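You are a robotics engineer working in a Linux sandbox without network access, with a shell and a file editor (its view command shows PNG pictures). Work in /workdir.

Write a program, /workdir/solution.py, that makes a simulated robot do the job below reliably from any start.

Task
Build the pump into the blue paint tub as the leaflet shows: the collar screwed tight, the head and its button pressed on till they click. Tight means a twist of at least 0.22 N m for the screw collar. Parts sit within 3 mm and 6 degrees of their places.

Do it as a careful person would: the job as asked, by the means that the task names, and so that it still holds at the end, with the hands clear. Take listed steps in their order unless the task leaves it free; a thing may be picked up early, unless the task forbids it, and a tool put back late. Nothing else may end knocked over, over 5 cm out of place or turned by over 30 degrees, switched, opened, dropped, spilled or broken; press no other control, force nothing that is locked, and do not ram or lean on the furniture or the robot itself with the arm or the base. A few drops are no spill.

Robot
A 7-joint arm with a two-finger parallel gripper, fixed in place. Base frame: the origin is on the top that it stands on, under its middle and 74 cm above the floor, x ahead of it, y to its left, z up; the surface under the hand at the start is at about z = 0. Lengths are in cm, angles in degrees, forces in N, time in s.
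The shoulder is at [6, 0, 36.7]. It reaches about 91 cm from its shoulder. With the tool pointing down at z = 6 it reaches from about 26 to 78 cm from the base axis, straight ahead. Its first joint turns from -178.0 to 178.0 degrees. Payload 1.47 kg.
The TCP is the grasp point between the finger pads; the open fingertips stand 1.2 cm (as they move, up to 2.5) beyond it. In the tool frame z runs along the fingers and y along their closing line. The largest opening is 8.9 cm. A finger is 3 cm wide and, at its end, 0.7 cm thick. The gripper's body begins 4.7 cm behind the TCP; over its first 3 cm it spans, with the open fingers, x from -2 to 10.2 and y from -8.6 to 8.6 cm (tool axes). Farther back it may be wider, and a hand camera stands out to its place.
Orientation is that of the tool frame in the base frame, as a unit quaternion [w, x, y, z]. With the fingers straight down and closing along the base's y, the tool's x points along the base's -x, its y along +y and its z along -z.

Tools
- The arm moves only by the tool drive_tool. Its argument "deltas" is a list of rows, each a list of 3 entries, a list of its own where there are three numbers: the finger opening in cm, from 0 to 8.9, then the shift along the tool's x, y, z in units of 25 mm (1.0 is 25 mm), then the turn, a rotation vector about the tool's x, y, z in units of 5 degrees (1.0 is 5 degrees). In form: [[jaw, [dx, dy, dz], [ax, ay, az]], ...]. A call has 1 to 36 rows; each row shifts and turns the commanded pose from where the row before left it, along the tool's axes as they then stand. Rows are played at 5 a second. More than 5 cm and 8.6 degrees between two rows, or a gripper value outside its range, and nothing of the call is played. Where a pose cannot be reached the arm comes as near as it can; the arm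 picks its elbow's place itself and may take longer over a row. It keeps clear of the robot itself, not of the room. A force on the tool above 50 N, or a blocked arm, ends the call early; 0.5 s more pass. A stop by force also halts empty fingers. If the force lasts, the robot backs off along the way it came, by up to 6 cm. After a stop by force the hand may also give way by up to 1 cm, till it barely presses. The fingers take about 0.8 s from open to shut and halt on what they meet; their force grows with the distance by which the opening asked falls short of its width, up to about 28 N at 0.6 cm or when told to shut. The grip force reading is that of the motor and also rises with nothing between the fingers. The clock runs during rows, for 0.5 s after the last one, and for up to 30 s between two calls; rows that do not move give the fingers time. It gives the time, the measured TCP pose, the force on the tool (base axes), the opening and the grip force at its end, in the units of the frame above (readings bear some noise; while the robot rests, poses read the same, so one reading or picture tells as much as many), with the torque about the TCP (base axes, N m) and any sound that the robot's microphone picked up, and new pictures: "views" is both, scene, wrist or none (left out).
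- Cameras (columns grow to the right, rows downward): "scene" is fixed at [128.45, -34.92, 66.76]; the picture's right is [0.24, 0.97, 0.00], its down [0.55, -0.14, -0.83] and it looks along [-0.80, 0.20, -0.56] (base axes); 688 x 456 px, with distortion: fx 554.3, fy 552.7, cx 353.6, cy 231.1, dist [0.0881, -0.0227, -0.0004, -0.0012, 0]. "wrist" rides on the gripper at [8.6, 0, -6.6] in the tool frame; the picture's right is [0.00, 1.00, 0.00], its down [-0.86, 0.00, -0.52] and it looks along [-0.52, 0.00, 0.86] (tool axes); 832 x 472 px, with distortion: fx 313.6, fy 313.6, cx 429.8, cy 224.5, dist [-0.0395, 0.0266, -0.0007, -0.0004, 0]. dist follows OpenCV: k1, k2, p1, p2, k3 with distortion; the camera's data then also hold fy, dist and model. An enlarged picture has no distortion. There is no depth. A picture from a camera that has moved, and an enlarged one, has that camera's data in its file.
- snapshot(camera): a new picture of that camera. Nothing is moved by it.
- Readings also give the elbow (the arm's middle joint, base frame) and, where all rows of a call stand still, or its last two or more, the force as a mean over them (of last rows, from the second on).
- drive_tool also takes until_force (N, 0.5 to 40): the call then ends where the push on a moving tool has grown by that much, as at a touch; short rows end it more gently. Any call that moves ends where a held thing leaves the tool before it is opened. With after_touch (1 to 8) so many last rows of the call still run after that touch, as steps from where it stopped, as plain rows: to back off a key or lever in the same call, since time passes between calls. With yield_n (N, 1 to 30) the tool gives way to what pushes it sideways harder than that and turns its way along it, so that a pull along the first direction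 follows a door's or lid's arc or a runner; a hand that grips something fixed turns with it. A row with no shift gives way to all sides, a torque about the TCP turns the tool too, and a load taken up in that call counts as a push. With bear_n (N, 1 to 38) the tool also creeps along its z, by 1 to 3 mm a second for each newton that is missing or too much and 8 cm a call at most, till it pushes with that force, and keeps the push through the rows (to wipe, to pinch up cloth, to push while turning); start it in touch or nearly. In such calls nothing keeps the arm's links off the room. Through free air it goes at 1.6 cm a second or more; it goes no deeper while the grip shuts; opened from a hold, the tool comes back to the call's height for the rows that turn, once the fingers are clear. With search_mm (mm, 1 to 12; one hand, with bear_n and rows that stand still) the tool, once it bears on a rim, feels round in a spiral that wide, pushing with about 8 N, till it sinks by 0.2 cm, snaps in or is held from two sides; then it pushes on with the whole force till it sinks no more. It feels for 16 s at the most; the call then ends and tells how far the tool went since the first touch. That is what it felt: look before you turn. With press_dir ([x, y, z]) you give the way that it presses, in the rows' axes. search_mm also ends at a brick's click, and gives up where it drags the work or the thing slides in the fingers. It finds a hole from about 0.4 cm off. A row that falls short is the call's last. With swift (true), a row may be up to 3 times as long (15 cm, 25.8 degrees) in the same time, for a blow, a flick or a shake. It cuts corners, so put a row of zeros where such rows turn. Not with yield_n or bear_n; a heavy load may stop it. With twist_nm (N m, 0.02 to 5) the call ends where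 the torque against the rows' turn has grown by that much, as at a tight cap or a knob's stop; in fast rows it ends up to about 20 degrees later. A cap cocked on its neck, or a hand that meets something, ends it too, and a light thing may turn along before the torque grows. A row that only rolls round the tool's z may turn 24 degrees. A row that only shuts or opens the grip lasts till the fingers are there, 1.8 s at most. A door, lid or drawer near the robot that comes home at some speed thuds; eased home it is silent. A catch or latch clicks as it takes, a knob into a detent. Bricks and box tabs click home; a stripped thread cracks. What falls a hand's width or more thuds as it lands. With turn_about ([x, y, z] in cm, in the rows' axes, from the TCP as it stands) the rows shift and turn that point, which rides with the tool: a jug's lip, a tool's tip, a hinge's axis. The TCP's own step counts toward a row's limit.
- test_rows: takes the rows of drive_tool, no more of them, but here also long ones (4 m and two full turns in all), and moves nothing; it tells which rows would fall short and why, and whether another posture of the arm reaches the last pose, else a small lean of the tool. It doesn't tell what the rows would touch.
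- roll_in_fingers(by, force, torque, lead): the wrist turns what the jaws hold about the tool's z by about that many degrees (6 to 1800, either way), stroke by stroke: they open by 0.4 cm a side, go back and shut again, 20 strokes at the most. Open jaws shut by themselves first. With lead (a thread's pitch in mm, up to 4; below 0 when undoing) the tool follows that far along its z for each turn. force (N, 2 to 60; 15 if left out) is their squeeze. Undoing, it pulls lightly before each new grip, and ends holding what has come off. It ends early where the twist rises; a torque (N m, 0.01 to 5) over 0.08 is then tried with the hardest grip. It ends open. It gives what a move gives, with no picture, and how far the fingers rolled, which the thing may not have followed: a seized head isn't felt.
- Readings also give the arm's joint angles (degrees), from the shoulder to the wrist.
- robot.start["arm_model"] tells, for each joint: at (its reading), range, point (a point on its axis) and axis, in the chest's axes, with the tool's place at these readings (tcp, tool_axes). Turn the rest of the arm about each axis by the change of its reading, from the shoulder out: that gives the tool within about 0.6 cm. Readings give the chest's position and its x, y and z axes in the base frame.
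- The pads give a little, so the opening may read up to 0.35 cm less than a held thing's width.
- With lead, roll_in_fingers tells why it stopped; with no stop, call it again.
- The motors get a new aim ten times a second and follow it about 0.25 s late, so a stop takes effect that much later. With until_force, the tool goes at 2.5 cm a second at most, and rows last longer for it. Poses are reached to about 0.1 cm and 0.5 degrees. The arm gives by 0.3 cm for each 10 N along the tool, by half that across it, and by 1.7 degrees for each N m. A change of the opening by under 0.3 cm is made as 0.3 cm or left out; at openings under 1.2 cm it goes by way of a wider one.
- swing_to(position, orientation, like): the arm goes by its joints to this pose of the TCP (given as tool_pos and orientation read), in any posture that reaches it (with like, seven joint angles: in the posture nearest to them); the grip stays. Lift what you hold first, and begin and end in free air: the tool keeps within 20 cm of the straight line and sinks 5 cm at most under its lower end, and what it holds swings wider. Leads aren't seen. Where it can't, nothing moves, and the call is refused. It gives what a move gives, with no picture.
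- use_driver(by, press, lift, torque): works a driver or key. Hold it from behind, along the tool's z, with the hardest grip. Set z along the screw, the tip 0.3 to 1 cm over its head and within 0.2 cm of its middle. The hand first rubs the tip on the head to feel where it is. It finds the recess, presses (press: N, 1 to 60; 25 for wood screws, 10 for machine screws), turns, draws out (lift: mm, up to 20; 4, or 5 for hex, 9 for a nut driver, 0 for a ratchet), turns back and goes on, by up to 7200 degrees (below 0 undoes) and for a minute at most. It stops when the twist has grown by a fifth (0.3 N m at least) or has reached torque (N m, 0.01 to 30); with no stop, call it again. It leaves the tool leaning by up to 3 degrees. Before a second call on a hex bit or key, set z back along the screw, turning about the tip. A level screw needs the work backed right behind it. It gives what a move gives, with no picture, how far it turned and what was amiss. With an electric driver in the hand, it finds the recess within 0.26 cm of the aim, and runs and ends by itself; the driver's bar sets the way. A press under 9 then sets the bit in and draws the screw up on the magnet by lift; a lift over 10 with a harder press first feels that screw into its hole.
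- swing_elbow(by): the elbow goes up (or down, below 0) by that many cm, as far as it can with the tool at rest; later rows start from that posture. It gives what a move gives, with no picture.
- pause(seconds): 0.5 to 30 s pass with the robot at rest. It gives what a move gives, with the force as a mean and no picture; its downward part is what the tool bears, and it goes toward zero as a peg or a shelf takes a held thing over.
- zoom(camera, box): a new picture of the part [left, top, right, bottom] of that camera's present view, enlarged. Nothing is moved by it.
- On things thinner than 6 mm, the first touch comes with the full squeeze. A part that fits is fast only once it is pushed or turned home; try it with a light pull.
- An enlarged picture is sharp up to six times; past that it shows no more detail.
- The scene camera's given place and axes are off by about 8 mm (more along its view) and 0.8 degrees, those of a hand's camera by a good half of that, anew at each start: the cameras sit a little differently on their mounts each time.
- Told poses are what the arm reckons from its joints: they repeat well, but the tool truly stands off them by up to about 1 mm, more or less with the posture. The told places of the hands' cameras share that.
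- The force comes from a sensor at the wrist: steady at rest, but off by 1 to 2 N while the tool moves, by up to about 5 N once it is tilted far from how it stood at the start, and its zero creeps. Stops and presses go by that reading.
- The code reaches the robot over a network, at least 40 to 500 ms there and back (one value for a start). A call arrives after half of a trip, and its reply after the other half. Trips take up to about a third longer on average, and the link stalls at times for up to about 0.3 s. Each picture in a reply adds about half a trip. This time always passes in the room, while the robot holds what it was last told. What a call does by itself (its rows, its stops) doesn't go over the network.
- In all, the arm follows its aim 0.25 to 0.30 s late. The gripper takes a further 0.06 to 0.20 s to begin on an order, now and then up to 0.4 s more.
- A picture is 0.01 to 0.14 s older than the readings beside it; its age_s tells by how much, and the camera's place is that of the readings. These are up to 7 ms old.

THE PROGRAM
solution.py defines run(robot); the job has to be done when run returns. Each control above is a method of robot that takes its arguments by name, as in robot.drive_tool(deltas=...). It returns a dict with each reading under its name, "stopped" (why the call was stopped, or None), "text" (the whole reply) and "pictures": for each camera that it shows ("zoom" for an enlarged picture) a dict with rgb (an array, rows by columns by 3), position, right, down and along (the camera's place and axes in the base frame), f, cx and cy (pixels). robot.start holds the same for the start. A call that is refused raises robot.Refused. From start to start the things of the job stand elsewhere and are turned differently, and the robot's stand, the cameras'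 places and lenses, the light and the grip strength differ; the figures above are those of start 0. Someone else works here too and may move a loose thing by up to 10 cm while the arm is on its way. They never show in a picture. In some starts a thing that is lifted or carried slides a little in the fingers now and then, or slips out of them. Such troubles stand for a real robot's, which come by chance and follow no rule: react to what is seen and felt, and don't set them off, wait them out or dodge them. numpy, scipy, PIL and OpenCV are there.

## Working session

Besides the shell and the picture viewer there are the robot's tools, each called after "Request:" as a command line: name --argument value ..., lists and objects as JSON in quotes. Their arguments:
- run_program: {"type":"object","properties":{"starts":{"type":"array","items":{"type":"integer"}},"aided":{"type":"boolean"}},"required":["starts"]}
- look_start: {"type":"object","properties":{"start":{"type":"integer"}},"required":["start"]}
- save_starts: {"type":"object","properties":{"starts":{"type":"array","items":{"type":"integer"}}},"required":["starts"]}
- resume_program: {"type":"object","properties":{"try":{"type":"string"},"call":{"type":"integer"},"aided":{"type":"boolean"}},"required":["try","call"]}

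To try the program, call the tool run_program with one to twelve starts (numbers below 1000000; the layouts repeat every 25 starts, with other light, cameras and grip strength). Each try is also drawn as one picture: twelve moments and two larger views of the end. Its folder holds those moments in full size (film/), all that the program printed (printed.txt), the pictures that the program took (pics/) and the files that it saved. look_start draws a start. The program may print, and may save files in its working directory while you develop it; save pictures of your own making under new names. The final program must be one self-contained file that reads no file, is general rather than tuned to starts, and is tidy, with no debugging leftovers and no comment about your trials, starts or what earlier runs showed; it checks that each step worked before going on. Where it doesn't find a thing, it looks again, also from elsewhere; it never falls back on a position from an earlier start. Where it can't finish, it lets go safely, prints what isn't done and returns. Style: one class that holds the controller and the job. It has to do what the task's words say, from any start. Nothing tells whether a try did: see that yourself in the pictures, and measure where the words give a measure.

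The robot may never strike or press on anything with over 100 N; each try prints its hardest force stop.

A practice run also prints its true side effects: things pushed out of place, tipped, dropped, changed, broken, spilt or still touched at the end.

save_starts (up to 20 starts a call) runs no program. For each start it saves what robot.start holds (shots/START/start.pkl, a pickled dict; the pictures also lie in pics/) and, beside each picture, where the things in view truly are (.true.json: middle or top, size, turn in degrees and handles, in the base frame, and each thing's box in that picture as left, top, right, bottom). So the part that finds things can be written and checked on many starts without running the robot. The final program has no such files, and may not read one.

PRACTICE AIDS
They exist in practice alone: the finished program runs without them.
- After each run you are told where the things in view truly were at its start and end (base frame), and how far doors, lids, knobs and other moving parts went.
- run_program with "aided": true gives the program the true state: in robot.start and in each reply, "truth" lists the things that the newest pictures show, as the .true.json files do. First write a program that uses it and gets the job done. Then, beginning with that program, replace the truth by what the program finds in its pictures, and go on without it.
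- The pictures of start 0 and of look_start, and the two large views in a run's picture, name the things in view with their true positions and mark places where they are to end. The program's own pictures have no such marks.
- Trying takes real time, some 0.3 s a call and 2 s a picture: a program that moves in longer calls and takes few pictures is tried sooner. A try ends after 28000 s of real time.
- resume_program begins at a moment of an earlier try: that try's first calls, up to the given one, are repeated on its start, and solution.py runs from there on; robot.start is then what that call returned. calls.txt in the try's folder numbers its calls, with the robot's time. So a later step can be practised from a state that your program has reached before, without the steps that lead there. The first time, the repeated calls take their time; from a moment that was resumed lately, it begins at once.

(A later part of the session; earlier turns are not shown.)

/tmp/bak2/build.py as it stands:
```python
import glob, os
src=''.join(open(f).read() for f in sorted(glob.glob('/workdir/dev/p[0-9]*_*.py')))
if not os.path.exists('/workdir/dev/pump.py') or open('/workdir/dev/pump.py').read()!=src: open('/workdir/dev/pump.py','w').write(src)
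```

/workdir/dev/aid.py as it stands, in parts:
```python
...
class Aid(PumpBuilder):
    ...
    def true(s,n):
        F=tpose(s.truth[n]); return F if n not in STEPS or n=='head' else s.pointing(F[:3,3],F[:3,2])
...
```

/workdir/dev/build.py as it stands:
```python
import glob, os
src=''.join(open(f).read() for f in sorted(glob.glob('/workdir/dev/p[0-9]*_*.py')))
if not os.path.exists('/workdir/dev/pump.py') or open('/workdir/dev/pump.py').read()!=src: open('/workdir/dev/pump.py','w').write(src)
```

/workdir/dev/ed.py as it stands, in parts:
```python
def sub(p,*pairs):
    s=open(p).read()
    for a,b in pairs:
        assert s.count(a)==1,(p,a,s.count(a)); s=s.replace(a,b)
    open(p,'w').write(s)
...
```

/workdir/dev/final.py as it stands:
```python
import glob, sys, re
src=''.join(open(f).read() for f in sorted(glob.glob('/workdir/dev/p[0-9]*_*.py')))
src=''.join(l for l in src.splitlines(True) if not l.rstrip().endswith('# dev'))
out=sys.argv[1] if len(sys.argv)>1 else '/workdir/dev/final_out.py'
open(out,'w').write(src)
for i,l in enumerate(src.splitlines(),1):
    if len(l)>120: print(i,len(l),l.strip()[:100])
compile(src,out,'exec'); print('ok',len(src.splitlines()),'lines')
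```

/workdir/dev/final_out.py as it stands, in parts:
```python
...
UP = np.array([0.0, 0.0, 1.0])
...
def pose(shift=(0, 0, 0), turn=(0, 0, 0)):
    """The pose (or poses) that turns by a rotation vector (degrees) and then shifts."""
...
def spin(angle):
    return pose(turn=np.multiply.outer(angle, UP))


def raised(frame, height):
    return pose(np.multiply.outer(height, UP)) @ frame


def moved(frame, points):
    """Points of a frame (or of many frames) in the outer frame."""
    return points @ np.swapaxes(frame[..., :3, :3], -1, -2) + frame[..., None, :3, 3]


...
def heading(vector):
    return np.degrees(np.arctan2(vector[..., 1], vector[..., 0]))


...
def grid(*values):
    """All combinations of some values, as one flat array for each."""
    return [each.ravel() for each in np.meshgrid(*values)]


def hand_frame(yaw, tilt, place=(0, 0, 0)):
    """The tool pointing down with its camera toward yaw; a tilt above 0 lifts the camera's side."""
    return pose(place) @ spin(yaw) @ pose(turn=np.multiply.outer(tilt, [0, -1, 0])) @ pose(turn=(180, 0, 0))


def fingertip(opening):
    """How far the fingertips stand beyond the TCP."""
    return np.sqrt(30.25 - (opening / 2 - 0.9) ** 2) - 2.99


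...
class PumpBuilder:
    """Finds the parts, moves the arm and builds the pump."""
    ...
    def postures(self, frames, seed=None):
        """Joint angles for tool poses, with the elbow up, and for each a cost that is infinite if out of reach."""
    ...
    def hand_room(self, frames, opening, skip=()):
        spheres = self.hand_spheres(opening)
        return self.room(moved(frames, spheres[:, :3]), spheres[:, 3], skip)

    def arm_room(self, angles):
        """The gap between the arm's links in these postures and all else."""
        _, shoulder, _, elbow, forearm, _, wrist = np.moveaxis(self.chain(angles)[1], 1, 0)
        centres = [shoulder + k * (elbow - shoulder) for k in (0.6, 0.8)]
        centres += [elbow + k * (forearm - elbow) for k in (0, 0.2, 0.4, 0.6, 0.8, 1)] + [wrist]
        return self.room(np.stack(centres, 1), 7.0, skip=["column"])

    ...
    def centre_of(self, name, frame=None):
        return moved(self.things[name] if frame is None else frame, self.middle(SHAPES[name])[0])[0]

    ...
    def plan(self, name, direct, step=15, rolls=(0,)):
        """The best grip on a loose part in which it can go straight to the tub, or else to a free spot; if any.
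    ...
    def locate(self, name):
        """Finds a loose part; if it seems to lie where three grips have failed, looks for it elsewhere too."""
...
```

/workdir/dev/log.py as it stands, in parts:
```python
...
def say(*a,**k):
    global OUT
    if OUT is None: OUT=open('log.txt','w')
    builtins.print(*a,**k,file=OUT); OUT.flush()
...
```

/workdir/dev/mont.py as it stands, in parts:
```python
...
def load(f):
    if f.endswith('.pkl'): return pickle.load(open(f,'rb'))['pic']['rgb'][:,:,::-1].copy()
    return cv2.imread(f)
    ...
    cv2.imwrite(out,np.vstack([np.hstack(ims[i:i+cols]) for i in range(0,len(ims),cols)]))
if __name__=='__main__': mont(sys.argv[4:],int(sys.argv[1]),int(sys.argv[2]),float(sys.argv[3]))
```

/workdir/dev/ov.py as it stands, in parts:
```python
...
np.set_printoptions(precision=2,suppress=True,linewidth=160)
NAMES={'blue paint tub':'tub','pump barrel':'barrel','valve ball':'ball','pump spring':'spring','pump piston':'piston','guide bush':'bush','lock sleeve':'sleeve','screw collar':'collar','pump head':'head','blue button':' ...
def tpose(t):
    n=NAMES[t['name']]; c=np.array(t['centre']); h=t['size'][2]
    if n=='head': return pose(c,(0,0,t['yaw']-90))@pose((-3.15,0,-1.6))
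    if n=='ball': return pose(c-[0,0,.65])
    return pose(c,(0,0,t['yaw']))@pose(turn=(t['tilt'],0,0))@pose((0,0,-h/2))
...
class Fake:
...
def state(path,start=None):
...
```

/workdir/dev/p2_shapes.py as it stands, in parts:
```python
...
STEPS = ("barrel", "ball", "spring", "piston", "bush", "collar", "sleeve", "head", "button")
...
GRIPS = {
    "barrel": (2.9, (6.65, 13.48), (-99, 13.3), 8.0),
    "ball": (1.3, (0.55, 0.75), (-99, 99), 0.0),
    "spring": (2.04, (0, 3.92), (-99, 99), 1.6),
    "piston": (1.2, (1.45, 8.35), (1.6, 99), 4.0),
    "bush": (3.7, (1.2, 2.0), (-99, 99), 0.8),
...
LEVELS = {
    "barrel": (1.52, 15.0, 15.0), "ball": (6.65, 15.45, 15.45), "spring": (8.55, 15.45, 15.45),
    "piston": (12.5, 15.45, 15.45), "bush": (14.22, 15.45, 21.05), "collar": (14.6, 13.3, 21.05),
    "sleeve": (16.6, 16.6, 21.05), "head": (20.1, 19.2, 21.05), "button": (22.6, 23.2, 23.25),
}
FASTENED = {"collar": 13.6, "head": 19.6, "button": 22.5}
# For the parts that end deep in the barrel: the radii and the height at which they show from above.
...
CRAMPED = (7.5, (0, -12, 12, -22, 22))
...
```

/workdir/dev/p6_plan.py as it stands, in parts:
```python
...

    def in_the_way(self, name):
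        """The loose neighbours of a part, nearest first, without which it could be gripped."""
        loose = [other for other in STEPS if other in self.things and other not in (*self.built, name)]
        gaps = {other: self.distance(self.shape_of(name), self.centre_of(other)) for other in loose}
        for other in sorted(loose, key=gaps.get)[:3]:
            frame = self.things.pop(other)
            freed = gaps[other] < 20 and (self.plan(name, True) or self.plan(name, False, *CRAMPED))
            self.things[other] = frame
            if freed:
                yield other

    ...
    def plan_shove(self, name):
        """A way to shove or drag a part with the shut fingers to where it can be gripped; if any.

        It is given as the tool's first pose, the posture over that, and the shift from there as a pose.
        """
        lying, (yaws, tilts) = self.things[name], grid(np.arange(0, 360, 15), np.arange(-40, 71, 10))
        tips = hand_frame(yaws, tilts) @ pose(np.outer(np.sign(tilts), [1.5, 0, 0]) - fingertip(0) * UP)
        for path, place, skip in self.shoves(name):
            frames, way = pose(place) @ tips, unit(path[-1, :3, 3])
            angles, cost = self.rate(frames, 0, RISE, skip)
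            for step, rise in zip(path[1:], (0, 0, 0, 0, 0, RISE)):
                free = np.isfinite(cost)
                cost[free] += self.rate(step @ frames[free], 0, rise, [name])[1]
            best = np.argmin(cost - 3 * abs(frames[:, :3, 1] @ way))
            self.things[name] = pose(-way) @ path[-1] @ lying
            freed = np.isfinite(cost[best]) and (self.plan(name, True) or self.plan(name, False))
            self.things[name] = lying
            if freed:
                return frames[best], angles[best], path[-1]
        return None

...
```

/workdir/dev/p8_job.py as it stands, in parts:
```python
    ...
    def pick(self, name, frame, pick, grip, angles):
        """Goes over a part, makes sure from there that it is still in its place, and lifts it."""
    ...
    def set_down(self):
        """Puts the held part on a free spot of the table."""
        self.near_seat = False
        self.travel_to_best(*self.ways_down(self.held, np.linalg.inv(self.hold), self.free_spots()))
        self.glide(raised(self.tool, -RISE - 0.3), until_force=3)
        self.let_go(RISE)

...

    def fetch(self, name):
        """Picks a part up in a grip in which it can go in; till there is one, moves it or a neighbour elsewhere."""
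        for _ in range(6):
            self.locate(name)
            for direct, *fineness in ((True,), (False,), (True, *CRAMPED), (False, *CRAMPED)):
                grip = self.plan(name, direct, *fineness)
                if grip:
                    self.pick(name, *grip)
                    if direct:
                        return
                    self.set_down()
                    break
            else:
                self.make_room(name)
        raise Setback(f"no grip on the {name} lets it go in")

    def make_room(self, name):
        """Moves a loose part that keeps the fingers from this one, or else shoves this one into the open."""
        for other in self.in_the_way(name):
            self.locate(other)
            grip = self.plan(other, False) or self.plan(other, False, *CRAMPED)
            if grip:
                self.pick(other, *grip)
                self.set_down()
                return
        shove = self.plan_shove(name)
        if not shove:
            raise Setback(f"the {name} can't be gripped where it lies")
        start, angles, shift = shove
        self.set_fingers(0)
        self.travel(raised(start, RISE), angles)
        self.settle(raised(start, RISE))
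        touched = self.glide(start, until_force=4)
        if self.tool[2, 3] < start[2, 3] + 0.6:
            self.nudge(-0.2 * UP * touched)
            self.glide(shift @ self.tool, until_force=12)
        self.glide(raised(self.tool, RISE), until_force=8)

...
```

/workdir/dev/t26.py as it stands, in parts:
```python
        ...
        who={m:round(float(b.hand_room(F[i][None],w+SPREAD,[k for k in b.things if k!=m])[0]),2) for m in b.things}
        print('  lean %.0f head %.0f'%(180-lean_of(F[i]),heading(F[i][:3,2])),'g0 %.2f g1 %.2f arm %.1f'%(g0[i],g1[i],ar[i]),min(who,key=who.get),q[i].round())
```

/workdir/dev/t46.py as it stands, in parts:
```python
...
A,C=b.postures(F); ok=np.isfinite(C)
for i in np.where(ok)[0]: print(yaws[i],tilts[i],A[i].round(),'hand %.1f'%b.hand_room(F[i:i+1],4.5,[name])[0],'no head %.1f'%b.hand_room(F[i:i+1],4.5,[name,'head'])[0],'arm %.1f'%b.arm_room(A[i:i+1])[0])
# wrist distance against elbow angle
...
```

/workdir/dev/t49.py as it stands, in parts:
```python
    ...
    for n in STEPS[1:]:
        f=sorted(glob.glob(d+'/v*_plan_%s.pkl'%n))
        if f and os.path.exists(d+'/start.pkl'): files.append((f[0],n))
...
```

```bash
cd /workdir; cat dev/log.py; ls runs/037_start20 shots/20 shots/20/pics; cat runs/037_start20/printed.txt; cat shots/20/pics/*scene*.true.json | head -150
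```

```text
import sys; sys.path.insert(0,'/workdir/dev')
from ov import *
import pump, traceback, builtins
OUT=None
def say(*a,**k):
    global OUT
    if OUT is None: OUT=open('log.txt','w')
    builtins.print(*a,**k,file=OUT); OUT.flush()
class Tap:
    def __init__(s,r,b): s.r=r; s.b=b; s.start=r.start; s.Refused=r.Refused
    def __getattr__(s,k):
        f=getattr(s.r,k)
        def g(**kw):
            s.b.before(k,kw)
            try: out=f(**kw)
            except s.r.Refused as e: say('   REFUSED',k,str(e)[:60],s.b.angles.round(),np.round(kw.get('like',0)),np.round(kw.get('position',0))); raise
            s.b.calls+=1; s.b.tr(out)
            if out.get('stopped') and ('until_force' not in kw or 'left' in out['stopped']): say('   STOPPED',k,out['stopped'],out['tool_pos'],out['force'])
            if out.get('heard'): say('   heard',out['heard'],k)
            return out
        return g
class Log(PumpBuilder):
    def __init__(s,robot):
        s.truth={}; s.calls=0; s.n=0; s.t0=time.time(); s.tr(robot.start); super().__init__(Tap(robot,s))
        pickle.dump({k:v for k,v in robot.start.items()},open('start.pkl','wb'))
        def pr(*a): say(s.stamp(),'!!',*a); builtins.print(s.stamp(),*a)
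        pump.print=pr
    def before(s,k,kw): pass
    def tr(s,r):
        for t in r.get('truth',[]) or []:
            if t['name'] in NAMES:
                n=NAMES[t['name']]
                if n in s.truth and n!=getattr(s,'now',None) and n not in getattr(s,'built',[])[1:] and np.linalg.norm(np.subtract(t['centre'],s.truth[n]['centre']))>1: say('   MOVED',n,s.truth[n]['centre'],t['centre'],s.truth[n]['yaw'],t['yaw'],s.calls)
                s.truth[n]=t
    def err(s,n,F):
        if n not in s.truth: return ''
        T=tpose(s.truth[n])
        if n=='head': T=pose(s.truth[n]['centre'],(0,0,s.truth[n]['yaw']-90))@pose(turn=(0,s.truth[n]['tilt'],0))@pose((-3.15,0,-1.8))
        d=s.centre_of(n,F)-s.centre_of(n,T)
        return 'err %s lean %.0f/%.0f'%(d,lean_of(F),s.truth[n]['tilt'])+(' yaw %.1f'%wrapped(heading(F[:3,0])-heading(T[:3,0])) if n not in STEPS and n!='tub' or n=='head' else '')
    def keep(s,tag,views,shapes):
        s.n+=1
        ims=[draw(s,v,shapes) for v in views] if tag!='survey' else []
        for k,im in enumerate(ims): cv2.imwrite('v%03d_%s_%d.jpg'%(s.n,tag,k),im)
        slim=[{k:(v[k] if k!='rgb' else None) for k in('camera','told','f','centre','hand','rgb')}|{'raw':v['raw']} for v in views]
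        pickle.dump(dict(views=slim,things=dict(s.things),mounts=dict(s.mounts),truth=dict(s.truth),tool=s.tool,hold=s.hold,held=s.held,built=list(s.built),angles=s.angles,opening=s.opening,label=s.label,table=s.table,width=s.width,calls=s.calls),open('v%03d_%s.pkl'%(s.n,tag),'wb'))
    def view_of(s,c,p): return dict(super().view_of(c,p),raw=p['rgb'])
    def stamp(s): return '[%d|%.0f|%.0f|v%d]'%(s.calls,s.reading['time_s'],time.time()-s.t0,s.n+1)
    def stack_shape(s): return [p for n in s.built if n not in IN_BORE for p in s.shape_of(n)]
    def report(s,k,*a):
        r=s.reading
        if k in STEPS:
            score,found,close=a
            say(s.stamp(),'locate',k,'%.2f'%score,['%.2f@%.0f'%(x[1],lean_of(x[0])) for x in found],found[0][0][:3,3],s.err(k,found[0][0]))
            s.keep('loc_'+k,[close],[s.placed(SHAPES[k],found[0][0])])
        elif k=='pick':
            n,F,v=a; say(s.stamp(),'pick',n,'sup %.2f'%s.support(SHAPES[n],F,[v],s.screens(n)),'d %.2f'%np.linalg.norm(s.centre_of(n,F)-s.centre_of(n)),s.err(n,F),'tool lean %.0f'%(180-lean_of(s.tool))); s.keep('pick_'+n,[v],[s.placed(SHAPES[n],F)])
        elif k=='stack':
            say('   stack',[v['camera'] for v in a[2]],a[0][:2,3],'%.2f'%a[1],s.err('tub',a[0]@s.things['tub'])[:24])
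            if a[1]<.4: s.keep('stack',a[2],[s.placed(s.stack_shape(),a[0])])
        elif k=='held':
            n,F,sh,V=a; u=s.seat_under(n)[0]; d=np.linalg.inv(s.tool)@F
            say(s.stamp(),'held',n,'sup',['%.2f'%s.support(SHAPES[n],F,[v],s.screens(n)) for v in V],s.err(n,F),'slid',s.centre_of(n,d)-s.centre_of(n,s.hold),turn_between(s.hold,d).round(1),'|',u,s.err(u,s.things[u]))
            s.keep('held_'+n,V,[s.placed(SHAPES[n],F),s.stack_shape()])
        elif k=='entry': say('   entry',a[1][:2],'z %.2f'%s.things[a[0]][2,3],s.felt(),r['stopped'] and 'stop')
        elif k=='lowered': say('   lowered z %.2f want %.2f'%(s.things[a[0]][2,3],a[1]),s.felt(),r['stopped'] and 'stop')
        elif k=='seated':
            n,F,sh,V=a; say(s.stamp(),'seated',n,'%.2f/%.2f'%(sh,s.coloured(n,F,V)),F[:3,3]-s.things['tub'][:3,3]*[1,1,0],s.err(n,F)); s.keep('seat_'+n,V,[s.placed(SHAPES[n],F)])
        elif k=='bore': say(s.stamp(),'bore',a[0],'sup %.2f share %.2f'%a[1:3]); s.keep('bore_'+a[0],[a[3]],[])
        elif k=='spout': say(s.stamp(),'spout sup %.2f off %.1f'%a[1:3],s.err('head',a[0])); s.keep('spout',[a[3]],[s.placed(SHAPES['head'],a[0])])
        elif k=='rolled': say('   rolled',r.get('fingers rolled'),r.get('strokes'),(r['stopped'] or '')[:20],r['tool_pos'],s.angles[6])
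        elif k=='twist': say('   tw %.2f/%.0f'%a,end='')
        elif k=='press': say(' %.2f/%.0f'%(s.tool[2,3],s.felt()[2]),end='')
        elif k=='tuned': say(s.stamp(),'tuned',np.round(a[0],2))
        else: say('   ',k,*a)
    def bare_table(s,V): s.overviews=V; return super().bare_table(V)
    def survey(s):
        super().survey(); say(s.stamp(),'survey',len(s.overviews),'views; mounts',*[np.r_[m[:3,3],turn_between(pose(),m)] for m in s.mounts.values()])
        for n in ('tub','leaflet',*RACKS,*STEPS):
            if n not in s.things: say('   ',n,'MISSING')
            elif n in s.truth and (np.linalg.norm(s.centre_of(n)-s.centre_of(n,tpose(s.truth[n])))>.8 or n=='tub'): say('   ',n,s.err(n,s.things[n]))
        s.keep('survey',s.overviews,[]); s.overviews=None
    def label_heading(s):
        h=super().label_heading(); say(s.stamp(),'label %.1f'%h,'err %.1f'%wrapped(h-s.truth['tub']['yaw']+90) if s.truth else ''); return h
    def build_in(s,n):
    def seated(s,n,h):
        ok=super().seated(n,h)
        if not ok: say('   NOT SEATED',h)
        return ok
    def travel_to_best(s,f,a,c):
        try: super().travel_to_best(f,a,c)
        except Setback as e:
            if 'no clear' in str(e):
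                say(s.stamp(),'NOWAY finite',np.isfinite(c).sum(),'from',s.angles.round(),sys._getframe(1).f_code.co_name); s.keep('noway',[],[]); pickle.dump((f,a,c),open('v%03d_noway_goals.pkl'%s.n,'wb'))
            raise
    def plan_shove(s,n):
        s.keep('shove_'+n,[],[]); s.quiet=True; t=time.time(); r=super().plan_shove(n); s.quiet=False
        say('   SHOVE',n,r and (r[0][:3,3],'tilt %.0f'%(180-lean_of(r[0])),r[2][:2,3]),'%.0fs'%(time.time()-t)); return r
    def plan(s,n,direct,*a):
        t=time.time()
        if getattr(s,'quiet',0): return super().plan(n,direct,*a)
        if direct and not a: s.keep('plan_'+n,[],[])
        p=super().plan(n,direct,*a); say('   plan',n,'direct' if direct else 'REGRASP','cramped'*bool(a),*(('lean %.0f'%(180-lean_of(p[2])),p[2][:3,3]) if p else ['NONE']),'%.1fs'%(time.time()-t)); return p
def run(robot,cls=Log):
    b=cls(robot)
    try: left=b.build(); pump.print('DONE' if not left else left)
    except Exception: pump.print(traceback.format_exc())
def resumed(robot,path,cls=Log):
    d=os.path.dirname(path); st=pickle.load(open(d+'/start.pkl','rb'))
    class R:
        start=st; Refused=robot.Refused
        def __getattr__(s,k): return getattr(robot,k)
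    b=cls(R()); D=pickle.load(open(path,'rb'))
    for k in('things','mounts','hold','held','built','truth','label','opening','width','table'): setattr(b,k,D[k])
    b.note(b.robot.pause(seconds=.5)); return b
runs/037_start20:
calls.txt
film
film.png
pics
printed.txt
solution.py

shots/20:
pics
start.pkl

shots/20/pics:
000_scene.json
000_scene.png
000_scene.true.json
000_wrist.json
000_wrist.png
000_wrist.true.json
setback: the barrel slipped in the fingers or out of them
setback: the button can't be gripped where it lies
setback: the button can't be gripped where it lies
setback: the button can't be gripped where it lies
setback: the button can't be gripped where it lies
setback: the button can't be gripped where it lies
setback: the button can't be gripped where it lies
setback: the button can't be gripped where it lies
Not done: the button is not built in
{"time_s": 0.0, "things": [{"name": "blue paint tub", "centre": [50.0, 7.3, 7.5], "size": [14.0, 14.0, 15.0], "yaw": -145.0, "tilt": 0, "foot_top_z": [0.0, 15.0], "box": [328, 208, 407, 304]}, {"name": "pump barrel", "centre": [68.2, 14.1, 1.5], "size": [4.2, 4.2, 13.9], "yaw": 61.0, "tilt": 85, "foot_top_z": [-1.3, 4.2], "box": [226, 270, 296, 314]}, {"name": "valve ball", "centre": [57.8, 35.4, 0.7], "size": [1.3, 1.3, 1.3], "yaw": 176.0, "tilt": 0, "foot_top_z": [0.0, 1.3], "box": [301, 386, 310, 395]}, {"name": "pump spring", "centre": [58.7, -4.0, 2.0], "size": [2.1, 2.1, 4.0], "yaw": 31.0, "tilt": 0, "foot_top_z": [0.0, 4.0], "box": [322, 229, 329, 250]}, {"name": "pump piston", "centre": [55.7, 20.1, 4.3], "size": [2.2, 2.2, 8.5], "yaw": -11.0, "tilt": 0, "foot_top_z": [0.0, 8.5], "box": [324, 284, 337, 329]}, {"name": "guide bush", "centre": [43.2, 19.3, 1.0], "size": [3.7, 3.7, 2.0], "yaw": 159.0, "tilt":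 0, "foot_top_z": [0.0, 2.0], "box": [393, 309, 415, 329]}, {"name": "lock sleeve", "centre": [31.5, -14.2, 1.3], "size": [2.4, 2.4, 2.6], "yaw": -24.0, "tilt": 0, "foot_top_z": [0.0, 2.6], "box": [451, 213, 463, 229]}, {"name": "screw collar", "centre": [49.6, 37.0, 1.5], "size": [5.4, 5.4, 3.0], "yaw": 40.0, "tilt": 0, "foot_top_z": [0.0, 3.0], "box": [341, 376, 380, 420]}, {"name": "pump head", "centre": [45.0, -15.7, 5.6], "size": [3.8, 10.1, 3.6], "yaw": -43.0, "tilt": 3, "foot_top_z": [3.5, 7.6], "box": [376, 191, 412, 213]}, {"name": "blue button", "centre": [84.8, 22.1, 0.9], "size": [3.0, 3.0, 1.7], "yaw": 72.0, "tilt": 0, "foot_top_z": [0.0, 1.7], "box": [147, 316, 166, 332]}, {"name": "peg rack", "centre": [41.4, -7.9, 2.7], "size": [7.0, 23.0, 5.3], "yaw": -133.0, "tilt": 0, "foot_top_z": [0.0, 5.3], "box": [400, 220, 466, 269]}, {"name": "leaflet", "centre": [74.0, -7.6, 13.3], "size": [42.0, 19.3, 26.5], "yaw": -135.0, "tilt": 0, "foot_top_z": [0.0, 26.5], "box": [120, 85, 358, 300]}]}# notes (dev only)
```

```bash
cd /workdir/dev; cat > t52.py <<'EOF'
from ov import *
import json,sys
def from_truth(k,extra=()):
    b=PumpBuilder(Fake(k)); T={}
    for c in('scene','wrist'):
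        for t in json.load(open(f'/workdir/shots/{k}/pics/000_{c}.true.json'))['things']: T[NAMES[t['name']]]=t
    for n,t in T.items(): b.things[n]=tpose(t)
    for n,F in extra: b.things[n]=F
    b.things['wall']=b.things['leaflet']
    return b
def stack(b,upto):
    ax=b.things['tub'][:3,3]*[1,1,0]; b.label=heading(b.things['tub'][:3,0])-90
    for n in STEPS[:STEPS.index(upto)]:
        b.things[n]=pose(ax+FASTENED.get(n,LEVELS[n][0])*UP)@spin(b.label); b.built.append(n)
if __name__=='__main__':
    b=from_truth(20,[('well rack',pose((69.3,25.4,0))@spin(-135))])
    print({n:F[:3,3].round(1) for n,F in b.things.items()})
    x,y=grid(np.arange(20,80,2.5),np.arange(-40,40,2.5)); b.table=np.c_[x,y,0*x]
    for stage in('barrel','piston','head','button'):
        b=from_truth(20,[('well rack',pose((69.3,25.4,0))@spin(-135))]); b.table=np.c_[x,y,0*x]; stack(b,stage)
        print(stage,[bool(b.plan('button',*a)) for a in((True,),(False,),(True,*CRAMPED),(False,*CRAMPED))])
    name='button'; c=b.centre_of(name)
    yaws,tilts=grid(np.arange(0,360,10),np.arange(-75,76,5))
    F=hand_frame(yaws,tilts); tip=fingertip(GRIPS[name][0])
    F[:,:3,3]=c-F[:,:3,2]*(tip-0.8)
    low=moved(F,np.array([[1.5,0,tip],[-1.5,0,tip]]))[...,2].min(1)
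    F=raised(F,np.maximum(0,0.3-low))
    A,C=b.postures(F); ok=np.isfinite(C)
    for i in np.where(ok)[0]: print(yaws[i],tilts[i],A[i].round(),'hand %.1f'%b.hand_room(F[i:i+1],4.5,[name])[0],'arm %.1f'%b.arm_room(A[i:i+1])[0])
EOF
OMP_NUM_THREADS=1 python t52.py
```

```text
{'stand': array([0., 0., 0.]), 'column': array([0., 0., 0.]), 'tub': array([50. ,  7.3,  0. ]), 'barrel': array([62.1, 17.5,  0.9]), 'ball': array([57.8, 35.4,  0. ]), 'spring': array([58.7, -4. ,  0. ]), 'piston': array([55.7, 20.1,  0. ]), 'bush': array([43.2, 19.3,  0. ]), 'sleeve': array([ 31.5, -14.2,  -0. ]), 'collar': array([49.6, 37. ,  0. ]), 'head': array([ 47.1, -13.4,   4. ]), 'button': array([84.8, 22.1,  0.1]), 'peg rack': array([41.4, -7.9,  0.1]), 'leaflet': array([74. , -7.6,  0.1]), 'well rack': array([69.3, 25.4,  0. ]), 'wall': array([74. , -7.6,  0.1])}
barrel [True, True, True, True]
piston [True, True, True, True]
head [True, True, True, True]
button [False, False, False, False]
160 -75 [  25.   91.   -0.   41. -111.   47.  -46.] hand -7.6 arm -2.9
190 -75 [  27.  110.  -34.   34.   31.  -31. -167.] hand -7.6 arm -7.6
200 -75 [  6. 109.  30.  34. -25. -33. 167.] hand -7.6 arm -9.5
230 -75 [  7.  90.   0.  43. 113.  46.  44.] hand -7.6 arm -5.3
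160 -70 [  24.   88.   -0.   43. -106.   43.  -50.] hand -6.5 arm -1.9
190 -70 [  27.  100.  -24.   46.   20.  -32. -167.] hand -6.5 arm -6.1
200 -70 [  6. 100.  22.  46. -16. -32. 167.] hand -6.5 arm -7.8
210 -70 [ -8. 108.  51.  43. -57. -20. 167.] hand -6.5 arm -9.3
230 -70 [  8.  87.   0.  45. 108.  42.  49.] hand -6.5 arm -5.4
160 -65 [ 23.  87.  -0.  43. -99.  39. -56.] hand -5.4 arm -1.7
180 -65 [  41.  102.  -45.   49.   52.  -17. -167.] hand -5.4 arm -2.3
190 -65 [  27.   94.  -20.   53.   15.  -29. -167.] hand -5.4 arm -5.8
200 -65 [  6.  94.  18.  53. -11. -29. 167.] hand -5.4 arm -7.4
210 -65 [ -7. 101.  40.  50. -45. -19. 167.] hand -5.4 arm -8.8
230 -65 [  9.  86.   0.  45. 102.  38.  55.] hand -5.4 arm -5.3
160 -60 [ 22.  86.  -0.  43. -92.  35. -64.] hand -4.3 arm -1.4
170 -60 [ 41.  92. -54.  54. -38.   2. -72.] hand -4.3 arm -1.8
180 -60 [  39.   96.  -38.   53.   43.  -14. -167.] hand -4.3 arm -2.2
190 -60 [  26.   89.  -17.   58.   11.  -24. -167.] hand -4.3 arm -4.9
200 -60 [  7.  89.  15.  58.  -7. -25. 167.] hand -4.3 arm -5.7
210 -60 [ -6.  95.  34.  54. -38. -16. 167.] hand -4.3 arm -6.9
230 -60 [10. 85.  0. 45. 94. 34. 63.] hand -4.3 arm -4.7
160 -55 [ 21.  85.  -0.  42. -82.  33. -73.] hand -3.2 arm -1.3
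170 -55 [ 19.  82.  -3.  48. -92.  21. -68.] hand -3.2 arm -0.8
180 -55 [  38.   91.  -35.   56.   35.  -10. -165.] hand -3.2 arm -2.6
190 -55 [  25.   86.  -15.   60.    7.  -18. -167.] hand -3.2 arm -4.2
200 -55 [  8.  85.  13.  60.  -3. -19. 167.] hand -3.2 arm -4.9
210 -55 [ -5.  90.  31.  57. -32. -11. 167.] hand -3.2 arm -6.8
230 -55 [11. 85.  0. 44. 84. 31. 72.] hand -3.2 arm -4.2
160 -50 [ 21.  86.  -0.  41. -71.  32. -83.] hand -2.8 arm -1.2
170 -50 [ 18.  82.  -1.  48. -79.  20. -82.] hand -2.8 arm -1.2
180 -50 [  33.   86.  -31.   59.    3.   -5. -141.] hand -2.8 arm -3.2
190 -50 [  23.   83.  -12.   60.    4.  -11. -167.] hand -2.8 arm -4.1
200 -50 [ 10.  83.  10.  60.  -0. -12. 167.] hand -2.8 arm -4.8
210 -50 [ -1.  86.  29.  59. -10.  -6. 150.] hand -2.2 arm -7.1
220 -50 [14. 82.  2. 48. 80. 19. 82.] hand -2.0 arm -2.6
230 -50 [11. 85.  0. 42. 72. 30. 83.] hand -2.0 arm -3.8
160 -45 [ 20.  87.  -0.  38. -59.  32. -95.] hand -1.7 arm -1.4
170 -45 [ 17.  82.  -1.  47. -64.  21. -97.] hand -2.0 arm -1.2
180 -45 [  20.   81.  -12.   53.  -45.    6. -114.] hand -1.7 arm -2.7
190 -45 [  21.   81.  -10.   59.   -1.   -4. -165.] hand -1.7 arm -3.3
200 -45 [ 12.  81.   7.  59.   4.  -4. 166.] hand -1.7 arm -4.1
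210 -45 [  9.  81.  15.  54.  36.   3. 121.] hand -1.5 arm -2.9
220 -45 [14. 82.  1. 47. 64. 19. 98.] hand -1.2 arm -2.5
230 -45 [11. 86.  0. 40. 60. 31. 95.] hand -0.9 arm -3.6
160 -40 [  21.   88.   -4.   34.  -41.   33. -107.] hand -1.0 arm -1.6
170 -40 [  18.   83.   -0.   44.  -48.   23. -112.] hand -1.5 arm -0.9
180 -40 [  17.   81.   -3.   50.  -40.   13. -127.] hand -0.6 arm -2.4
190 -40 [  17.   80.   -4.   55.  -13.    5. -160.] hand -0.9 arm -3.0
200 -40 [ 15.  80.   3.  55.  12.   5. 162.] hand -0.8 arm -2.7
210 -40 [ 15.  81.   3.  51.  37.  11. 130.] hand -0.5 arm -2.2
220 -40 [ 14.  83.   1.  45.  48.  22. 114.] hand -0.3 arm -2.6
230 -40 [ 12.  88.   0.  34.  47.  33. 107.] hand -0.1 arm -3.5
170 -35 [  18.   86.   -0.   38.  -34.   29. -126.] hand -0.5 arm -1.3
180 -35 [  17.   83.   -1.   46.  -27.   20. -140.] hand -0.2 arm -1.6
190 -35 [  16.   81.   -1.   50.  -11.   14. -164.] hand -1.1 arm -2.2
200 -35 [ 16.  81.   0.  50.  10.  14. 167.] hand -0.9 arm -2.2
210 -35 [ 15.  82.   1.  46.  25.  19. 143.] hand 0.2 arm -2.2
220 -35 [ 14.  85.   0.  39.  33.  27. 127.] hand 0.6 arm -2.6
180 -30 [  17.   87.   -0.   35.  -17.   30. -150.] hand -0.3 arm -1.6
190 -30 [  15.   85.    2.   40.  -10.   26. -167.] hand -1.2 arm -1.6
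200 -30 [ 18.  85.  -6.  40.  15.  26. 167.] hand -1.0 arm -1.5
210 -30 [ 14.  87.   0.  36.  16.  29. 153.] hand 0.1 arm -2.2
0 30 [ 17.  87.  -0.  35. -17.  30.  30.] hand 1.5 arm -1.5
10 30 [16. 85. -0. 40. -7. 25. 12.] hand 1.5 arm -1.5
20 30 [15. 85.  0. 40.  5. 25. -9.] hand 1.5 arm -1.8
30 30 [ 14.  87.   0.  36.  16.  29. -27.] hand 1.5 arm -2.2
0 35 [ 17.  83.  -1.  46. -27.  20.  40.] hand 1.5 arm -1.6
10 35 [ 16.  81.  -1.  50. -11.  14.  16.] hand 1.5 arm -2.2
20 35 [ 15.  81.   1.  50.   9.  14. -12.] hand 1.5 arm -2.3
30 35 [ 15.  82.   1.  46.  25.  19. -37.] hand 1.5 arm -2.3
40 35 [ 14.  85.   0.  39.  34.  27. -53.] hand 1.5 arm -2.6
350 35 [ 18.  86.  -0.  38. -34.  29.  54.] hand 1.5 arm -1.3
0 40 [ 17.  81.  -3.  50. -40.  13.  53.] hand 1.1 arm -2.4
10 40 [ 17.  80.  -4.  55. -14.   5.  21.] hand 0.9 arm -3.0
20 40 [ 15.  80.   3.  55.  10.   4. -16.] hand 0.9 arm -2.9
30 40 [ 15.  81.   3.  51.  37.  11. -50.] hand 1.3 arm -2.2
40 40 [ 14.  83.   1.  45.  48.  22. -67.] hand 1.3 arm -2.6
50 40 [ 12.  88.   0.  34.  47.  33. -73.] hand 1.5 arm -3.5
340 40 [ 21.  88.  -4.  34. -42.  33.  73.] hand 1.5 arm -1.6
350 40 [ 18.  83.  -0.  44. -48.  23.  68.] hand 1.5 arm -0.9
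0 45 [ 20.  81. -13.  53. -44.   6.  66.] hand 0.4 arm -2.7
10 45 [ 21.  81. -10.  59.  -4.  -4.  17.] hand 0.1 arm -3.4
20 45 [ 12.  81.   7.  59.   2.  -4. -13.] hand 0.1 arm -4.2
30 45 [  9.  81.  15.  54.  36.   3. -59.] hand 0.5 arm -3.0
40 45 [ 14.  82.   1.  48.  64.  19. -82.] hand 0.9 arm -2.5
50 45 [ 11.  86.   0.  40.  60.  31. -85.] hand 0.9 arm -3.6
340 45 [ 20.  87.  -0.  38. -59.  32.  85.] hand 1.2 arm -1.3
350 45 [ 17.  82.  -1.  47. -64.  21.  83.] hand 1.0 arm -1.2
0 50 [ 33.  86. -31.  59.   4.  -5.  39.] hand -0.4 arm -3.2
10 50 [ 23.  83. -10.  59.  15. -11.   0.] hand -0.5 arm -3.8
20 50 [ 10.  83.   7.  60. -12. -12.   1.] hand -0.5 arm -5.8
30 50 [ -1.  86.  29.  59. -10.  -6. -30.] hand -0.1 arm -7.1
40 50 [ 14.  82.   2.  48.  80.  19. -98.] hand 0.4 arm -2.6
50 50 [ 11.  85.   0.  42.  72.  30. -97.] hand 0.4 arm -3.8
340 50 [ 21.  86.  -0.  41. -71.  32.  97.] hand 0.6 arm -1.2
350 50 [ 18.  82.  -1.  48. -79.  20.  98.] hand 0.5 arm -1.2
0 55 [ 38.  92. -34.  56.  35. -10.  15.] hand -0.6 arm -2.6
10 55 [ 22.  86.  -4.  57.  23. -18. -12.] hand -1.1 arm -3.8
20 55 [ 11.  85.   3.  58. -18. -19.  10.] hand -1.1 arm -5.9
30 55 [ -5.  91.  30.  55. -39. -11.  -6.] hand -0.3 arm -6.4
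50 55 [  11.   85.    0.   44.   84.   31. -108.] hand -0.1 arm -4.2
340 55 [ 21.  85.  -0.  42. -82.  33. 107.] hand 0.0 arm -1.3
350 55 [ 19.  82.  -3.  48. -92.  21. 112.] hand -0.3 arm -0.8
0 60 [ 39.  97. -37.  50.  53. -13.   1.] hand -0.9 arm -1.9
10 60 [ 21.  89.  -1.  55.  21. -25. -13.] hand -1.2 arm -4.9
20 60 [ 12.  89.   0.  56. -16. -25.  10.] hand -1.1 arm -6.0
30 60 [ -4.  96.  28.  46. -58. -16.  13.] hand -1.0 arm -6.6
50 60 [  10.   85.    0.   45.   94.   34. -117.] hand -0.6 arm -4.7
340 60 [ 22.  86.  -0.  43. -92.  35. 116.] hand -0.6 arm -1.4
350 60 [ 41.  93. -54.  55. -38.   2. 108.] hand -1.0 arm -1.8
0 65 [ 39. 103. -40.  43.  63. -17.  -4.] hand -1.7 arm -1.3
10 65 [ 20.  94.  -0.  50.  18. -30. -12.] hand -1.4 arm -5.0
20 65 [ 12.  93.   0.  51. -14. -30.   9.] hand -1.3 arm -8.2
30 65 [ -2. 102.  24.  36. -64. -21.  24.] hand -1.7 arm -6.7
50 65 [   9.   86.    0.   45.  102.   38. -125.] hand -1.2 arm -5.3
340 65 [  23.   87.   -0.   43. -100.   39.  124.] hand -1.1 arm -1.7
10 70 [ 20. 100.  -0.  42.  17. -33. -11.] hand -2.1 arm -5.2
20 70 [ 12. 100.   0.  43. -13. -34.   8.] hand -2.1 arm -8.6
50 70 [   8.   87.    0.   45.  108.   42. -131.] hand -1.9 arm -5.4
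340 70 [  24.   88.   -0.   43. -106.   43.  130.] hand -1.8 arm -1.9
50 75 [   7.   90.    0.   43.  113.   46. -136.] hand -2.5 arm -5.3
340 75 [  25.   91.   -0.   41. -111.   47.  134.] hand -2.3 arm -3.0
```

Request:
look_start --start 20

```text
time_s: 0.0
tool_pos: [46.11, -4.14, 30.54]
orientation: [0.0, -0.001, 1.0, 0.0]
force: [0.0, 0.0, 0.0]
torque: [0.0, 0.0, 0.0]
gripper_width: 8.88
finger_force: 0.1
joint angles: [82.6, 60.8, -110.7, 127.7, 54.8, 86.9, 130.2]
elbow: [14.1, 23.8, 52.59]
chest position: [-0.01, -0.01, 36.72]
chest axes: [[1.0, -0.0002, 0.0], [0.0002, 1.0, 0.0], [0.0, 0.0, 1.0]]
pictures: runs/039_start20/pics/000_scene.png, runs/039_start20/pics/000_wrist.png
```

View /workdir/runs/039_start20/pics/000_scene.png

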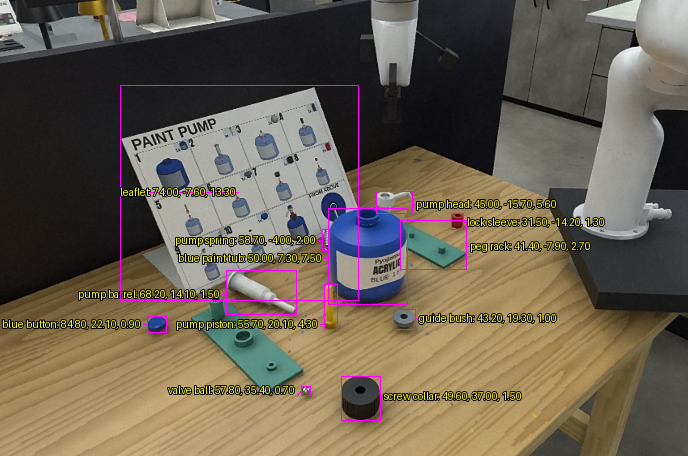

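```bash
cd /workdir; ls runs/037_start20/film runs/037_start20/pics | head -40; ls runs | grep -E '^03[89]'; cat dev/mont.py
```

```text
runs/037_start20/film:
00_0s.png
01_37s.png
02_81s.png
03_126s.png
04_162s.png
05_228s.png
06_284s.png
07_395s.png
08_512s.png
09_706s.png
10_827s.png
11_938s.png

runs/037_start20/pics:
000_scene.json
000_scene.png
000_wrist.json
000_wrist.png
001_zoom.json
001_zoom.png
006_zoom.json
006_zoom.png
009_zoom.json
009_zoom.png
013_zoom.json
013_zoom.png
016_zoom.json
016_zoom.png
020_zoom.json
020_zoom.png
021_zoom.json
021_zoom.png
024_zoom.json
024_zoom.png
030_zoom.json
030_zoom.png
035_zoom.json
035_zoom.png
039_zoom.json
039_start20
import sys, cv2, numpy as np, pickle, os
def load(f):
    if f.endswith('.pkl'): return pickle.load(open(f,'rb'))['pic']['rgb'][:,:,::-1].copy()
    return cv2.imread(f)
def mont(fs,cols=3,w=520,crop=1.0,out='/workdir/viz/a.png',label=True):
    ims=[]
    for f in fs:
        im=load(f) if isinstance(f,str) else f
        H,W=im.shape[:2]; c=int(W*(1-crop)/2); im=im[:,c:W-c]
        im=cv2.resize(im,(w,int(round(im.shape[0]*w/im.shape[1]))),interpolation=cv2.INTER_AREA)
        if label and isinstance(f,str): cv2.putText(im,os.path.basename(f)[:-4],(4,14),0,.5,(0,255,255),1)
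        ims.append(im)
    h=max(i.shape[0] for i in ims); ims=[cv2.copyMakeBorder(i,0,h-i.shape[0],0,0,0) for i in ims]
    while len(ims)%cols: ims.append(np.zeros_like(ims[0]))
    cv2.imwrite(out,np.vstack([np.hstack(ims[i:i+cols]) for i in range(0,len(ims),cols)]))
if __name__=='__main__': mont(sys.argv[4:],int(sys.argv[1]),int(sys.argv[2]),float(sys.argv[3]))
```

```bash
cd /workdir/dev; mkdir -p bak6; cp p[0-9]*_*.py bak6/; cat ed.py; cat > /tmp/e.py <<'EOF'
import sys; sys.path.insert(0,'/workdir/dev')
from ed import *
sub('p6_plan.py',
('''    def in_the_way(self, name):
''','''    def grippable(self, name):
        return bool(self.plan(name, True) or self.plan(name, False))

    def cut_off_by(self, name):
        """The later parts that can be gripped now, but not once this one stands on the pump."""
        seat = pose(self.things["tub"][:3, 3] + (LEVELS[name][0] + 1.5) * UP) @ spin(self.label)
        later = [other for other in STEPS[STEPS.index(name) + 1:] if other in self.things]
        now, self.things = self.things, {**self.things, name: seat}
        doubtful = [other for other in later if not self.grippable(other)]
        self.things = now
        return [other for other in doubtful if self.plan(other, False)]

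    def in_the_way(self, name):
'''),
('''(self.plan(name, True) or self.plan(name, False))
            self.things[name] = lying''','''self.grippable(name)
            self.things[name] = lying'''))
sub('p8_job.py',
('''    def fetch(self, name):
        """Picks a part up in a grip in which it can go in; till there is one, moves it or a neighbour elsewhere."""
        for _ in range(6):
''','''    def move_aside(self, name):
        """Takes a loose part to a free spot; tells whether there was a grip for that."""
        self.locate(name)
        grip = self.plan(name, False) or self.plan(name, False, *CRAMPED)
        if grip:
            self.pick(name, *grip)
            self.set_down()
        return bool(grip)

    def fetch(self, name):
        """Picks a part up in a grip in which it can go in; till there is one, moves it or a neighbour elsewhere."""
        for other in self.cut_off_by(name) if name in TALL else ():
            self.move_aside(other)
        for _ in range(6):
'''),
('''        for other in self.in_the_way(name):
            self.locate(other)
            grip = self.plan(other, False) or self.plan(other, False, *CRAMPED)
            if grip:
                self.pick(other, *grip)
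                self.set_down()
                return
''','''        if any(self.move_aside(other) for other in self.in_the_way(name)):
            return
'''))
sub('p2_shapes.py',('''FASTENED = {''','''TALL = ("piston", "head")
FASTENED = {'''))
sub('log.py',('''    def plan(s,n,direct,*a):''','''    def cut_off_by(s,n):
        s.quiet=True; t=time.time(); r=super().cut_off_by(n); s.quiet=False
        say('   CUTOFF' if r else '   cutoff',n,r,'%.0fs'%(time.time()-t)); return r
    def plan(s,n,direct,*a):'''))
EOF
python /tmp/e.py
cat > t53.py <<'EOF'
from t52 import *
x,y=grid(np.arange(20,80,2.5),np.arange(-40,40,2.5))
for stage in('piston','head'):
    b=from_truth(20,[('well rack',pose((69.3,25.4,0))@spin(-135))]); b.table=np.c_[x,y,0*x]; stack(b,stage)
    t=time.time(); print(stage,b.cut_off_by(stage),time.time()-t)
seen=set()
for d in sorted(glob.glob('/workdir/runs/0[23]*_start*'),reverse=True):
    k=int(d.split('start')[1])%25
    if k in seen or not os.path.exists(d+'/start.pkl'): continue
    out=[]
    for n in TALL:
        f=sorted(glob.glob(d+'/v*_plan_%s.pkl'%n))
        if f:
            b,V,T=state(f[0])
            if not len(b.table): continue
            t=time.time(); out.append((n,b.cut_off_by(n),round(time.time()-t,1)))
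    if len(out)==2: seen.add(k); print(d[14:],k,out,flush=True)
EOF
OMP_NUM_THREADS=1 python t53.py
```

```text
def sub(p,*pairs):
    s=open(p).read()
    for a,b in pairs:
        assert s.count(a)==1,(p,a,s.count(a)); s=s.replace(a,b)
    open(p,'w').write(s)
def cut(p,a,b,new):
    s=open(p).read(); i=s.index(a); j=s.index(b,i) if b else len(s); open(p,'w').write(s[:i]+new+s[j:])
piston [] 2.6722044944763184
head ['button'] 1.1549909114837646
031_start94 19 [('piston', [], 2.9), ('head', [], 0.3)]
031_start93 18 [('piston', [], 2.9), ('head', [], 0.3)]
031_start91 16 [('piston', [], 2.7), ('head', [], 0.3)]
031_start88 13 [('piston', [], 2.6), ('head', [], 0.2)]
031_start84 9 [('piston', [], 2.9), ('head', [], 0.4)]
031_start82 7 [('piston', [], 2.9), ('head', [], 0.4)]
031_start80 5 [('piston', [], 2.8), ('head', [], 0.4)]
030_start90 15 [('piston', [], 2.4), ('head', [], 0.4)]
030_start85 10 [('piston', [], 2.7), ('head', [], 0.2)]
030_start83 8 [('piston', [], 2.9), ('head', [], 0.4)]
030_start77 2 [('piston', [], 2.6), ('head', [], 0.4)]
030_start75 0 [('piston', [], 2.8), ('head', [], 0.2)]
029_start87 12 [('piston', [], 2.6), ('head', [], 0.3)]
029_start76 1 [('piston', [], 2.8), ('head', [], 0.3)]
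029_start67 17 [('piston', [], 2.5), ('head', [], 0.3)]
028_start53 3 [('piston', [], 2.9), ('head', [], 0.4)]
025_start64 14 [('piston', [], 2.7), ('head', [], 0.4)]
025_start61 11 [('piston', [], 2.8), ('head', [], 0.4)]
025_start56 6 [('piston', [], 2.5), ('head', [], 0.4)]
025_start54 4 [('piston', [], 3.0), ('head', [], 0.4)]
```

```bash
cd /workdir; echo "import sys; sys.path.insert(0,'/workdir/dev'); from log import run" > solution.py; df -h /workdir | tail -1; du -sh runs
```

```text
/dev/vda        252G  8.3G   73G  11% /
6.8G	runs
```

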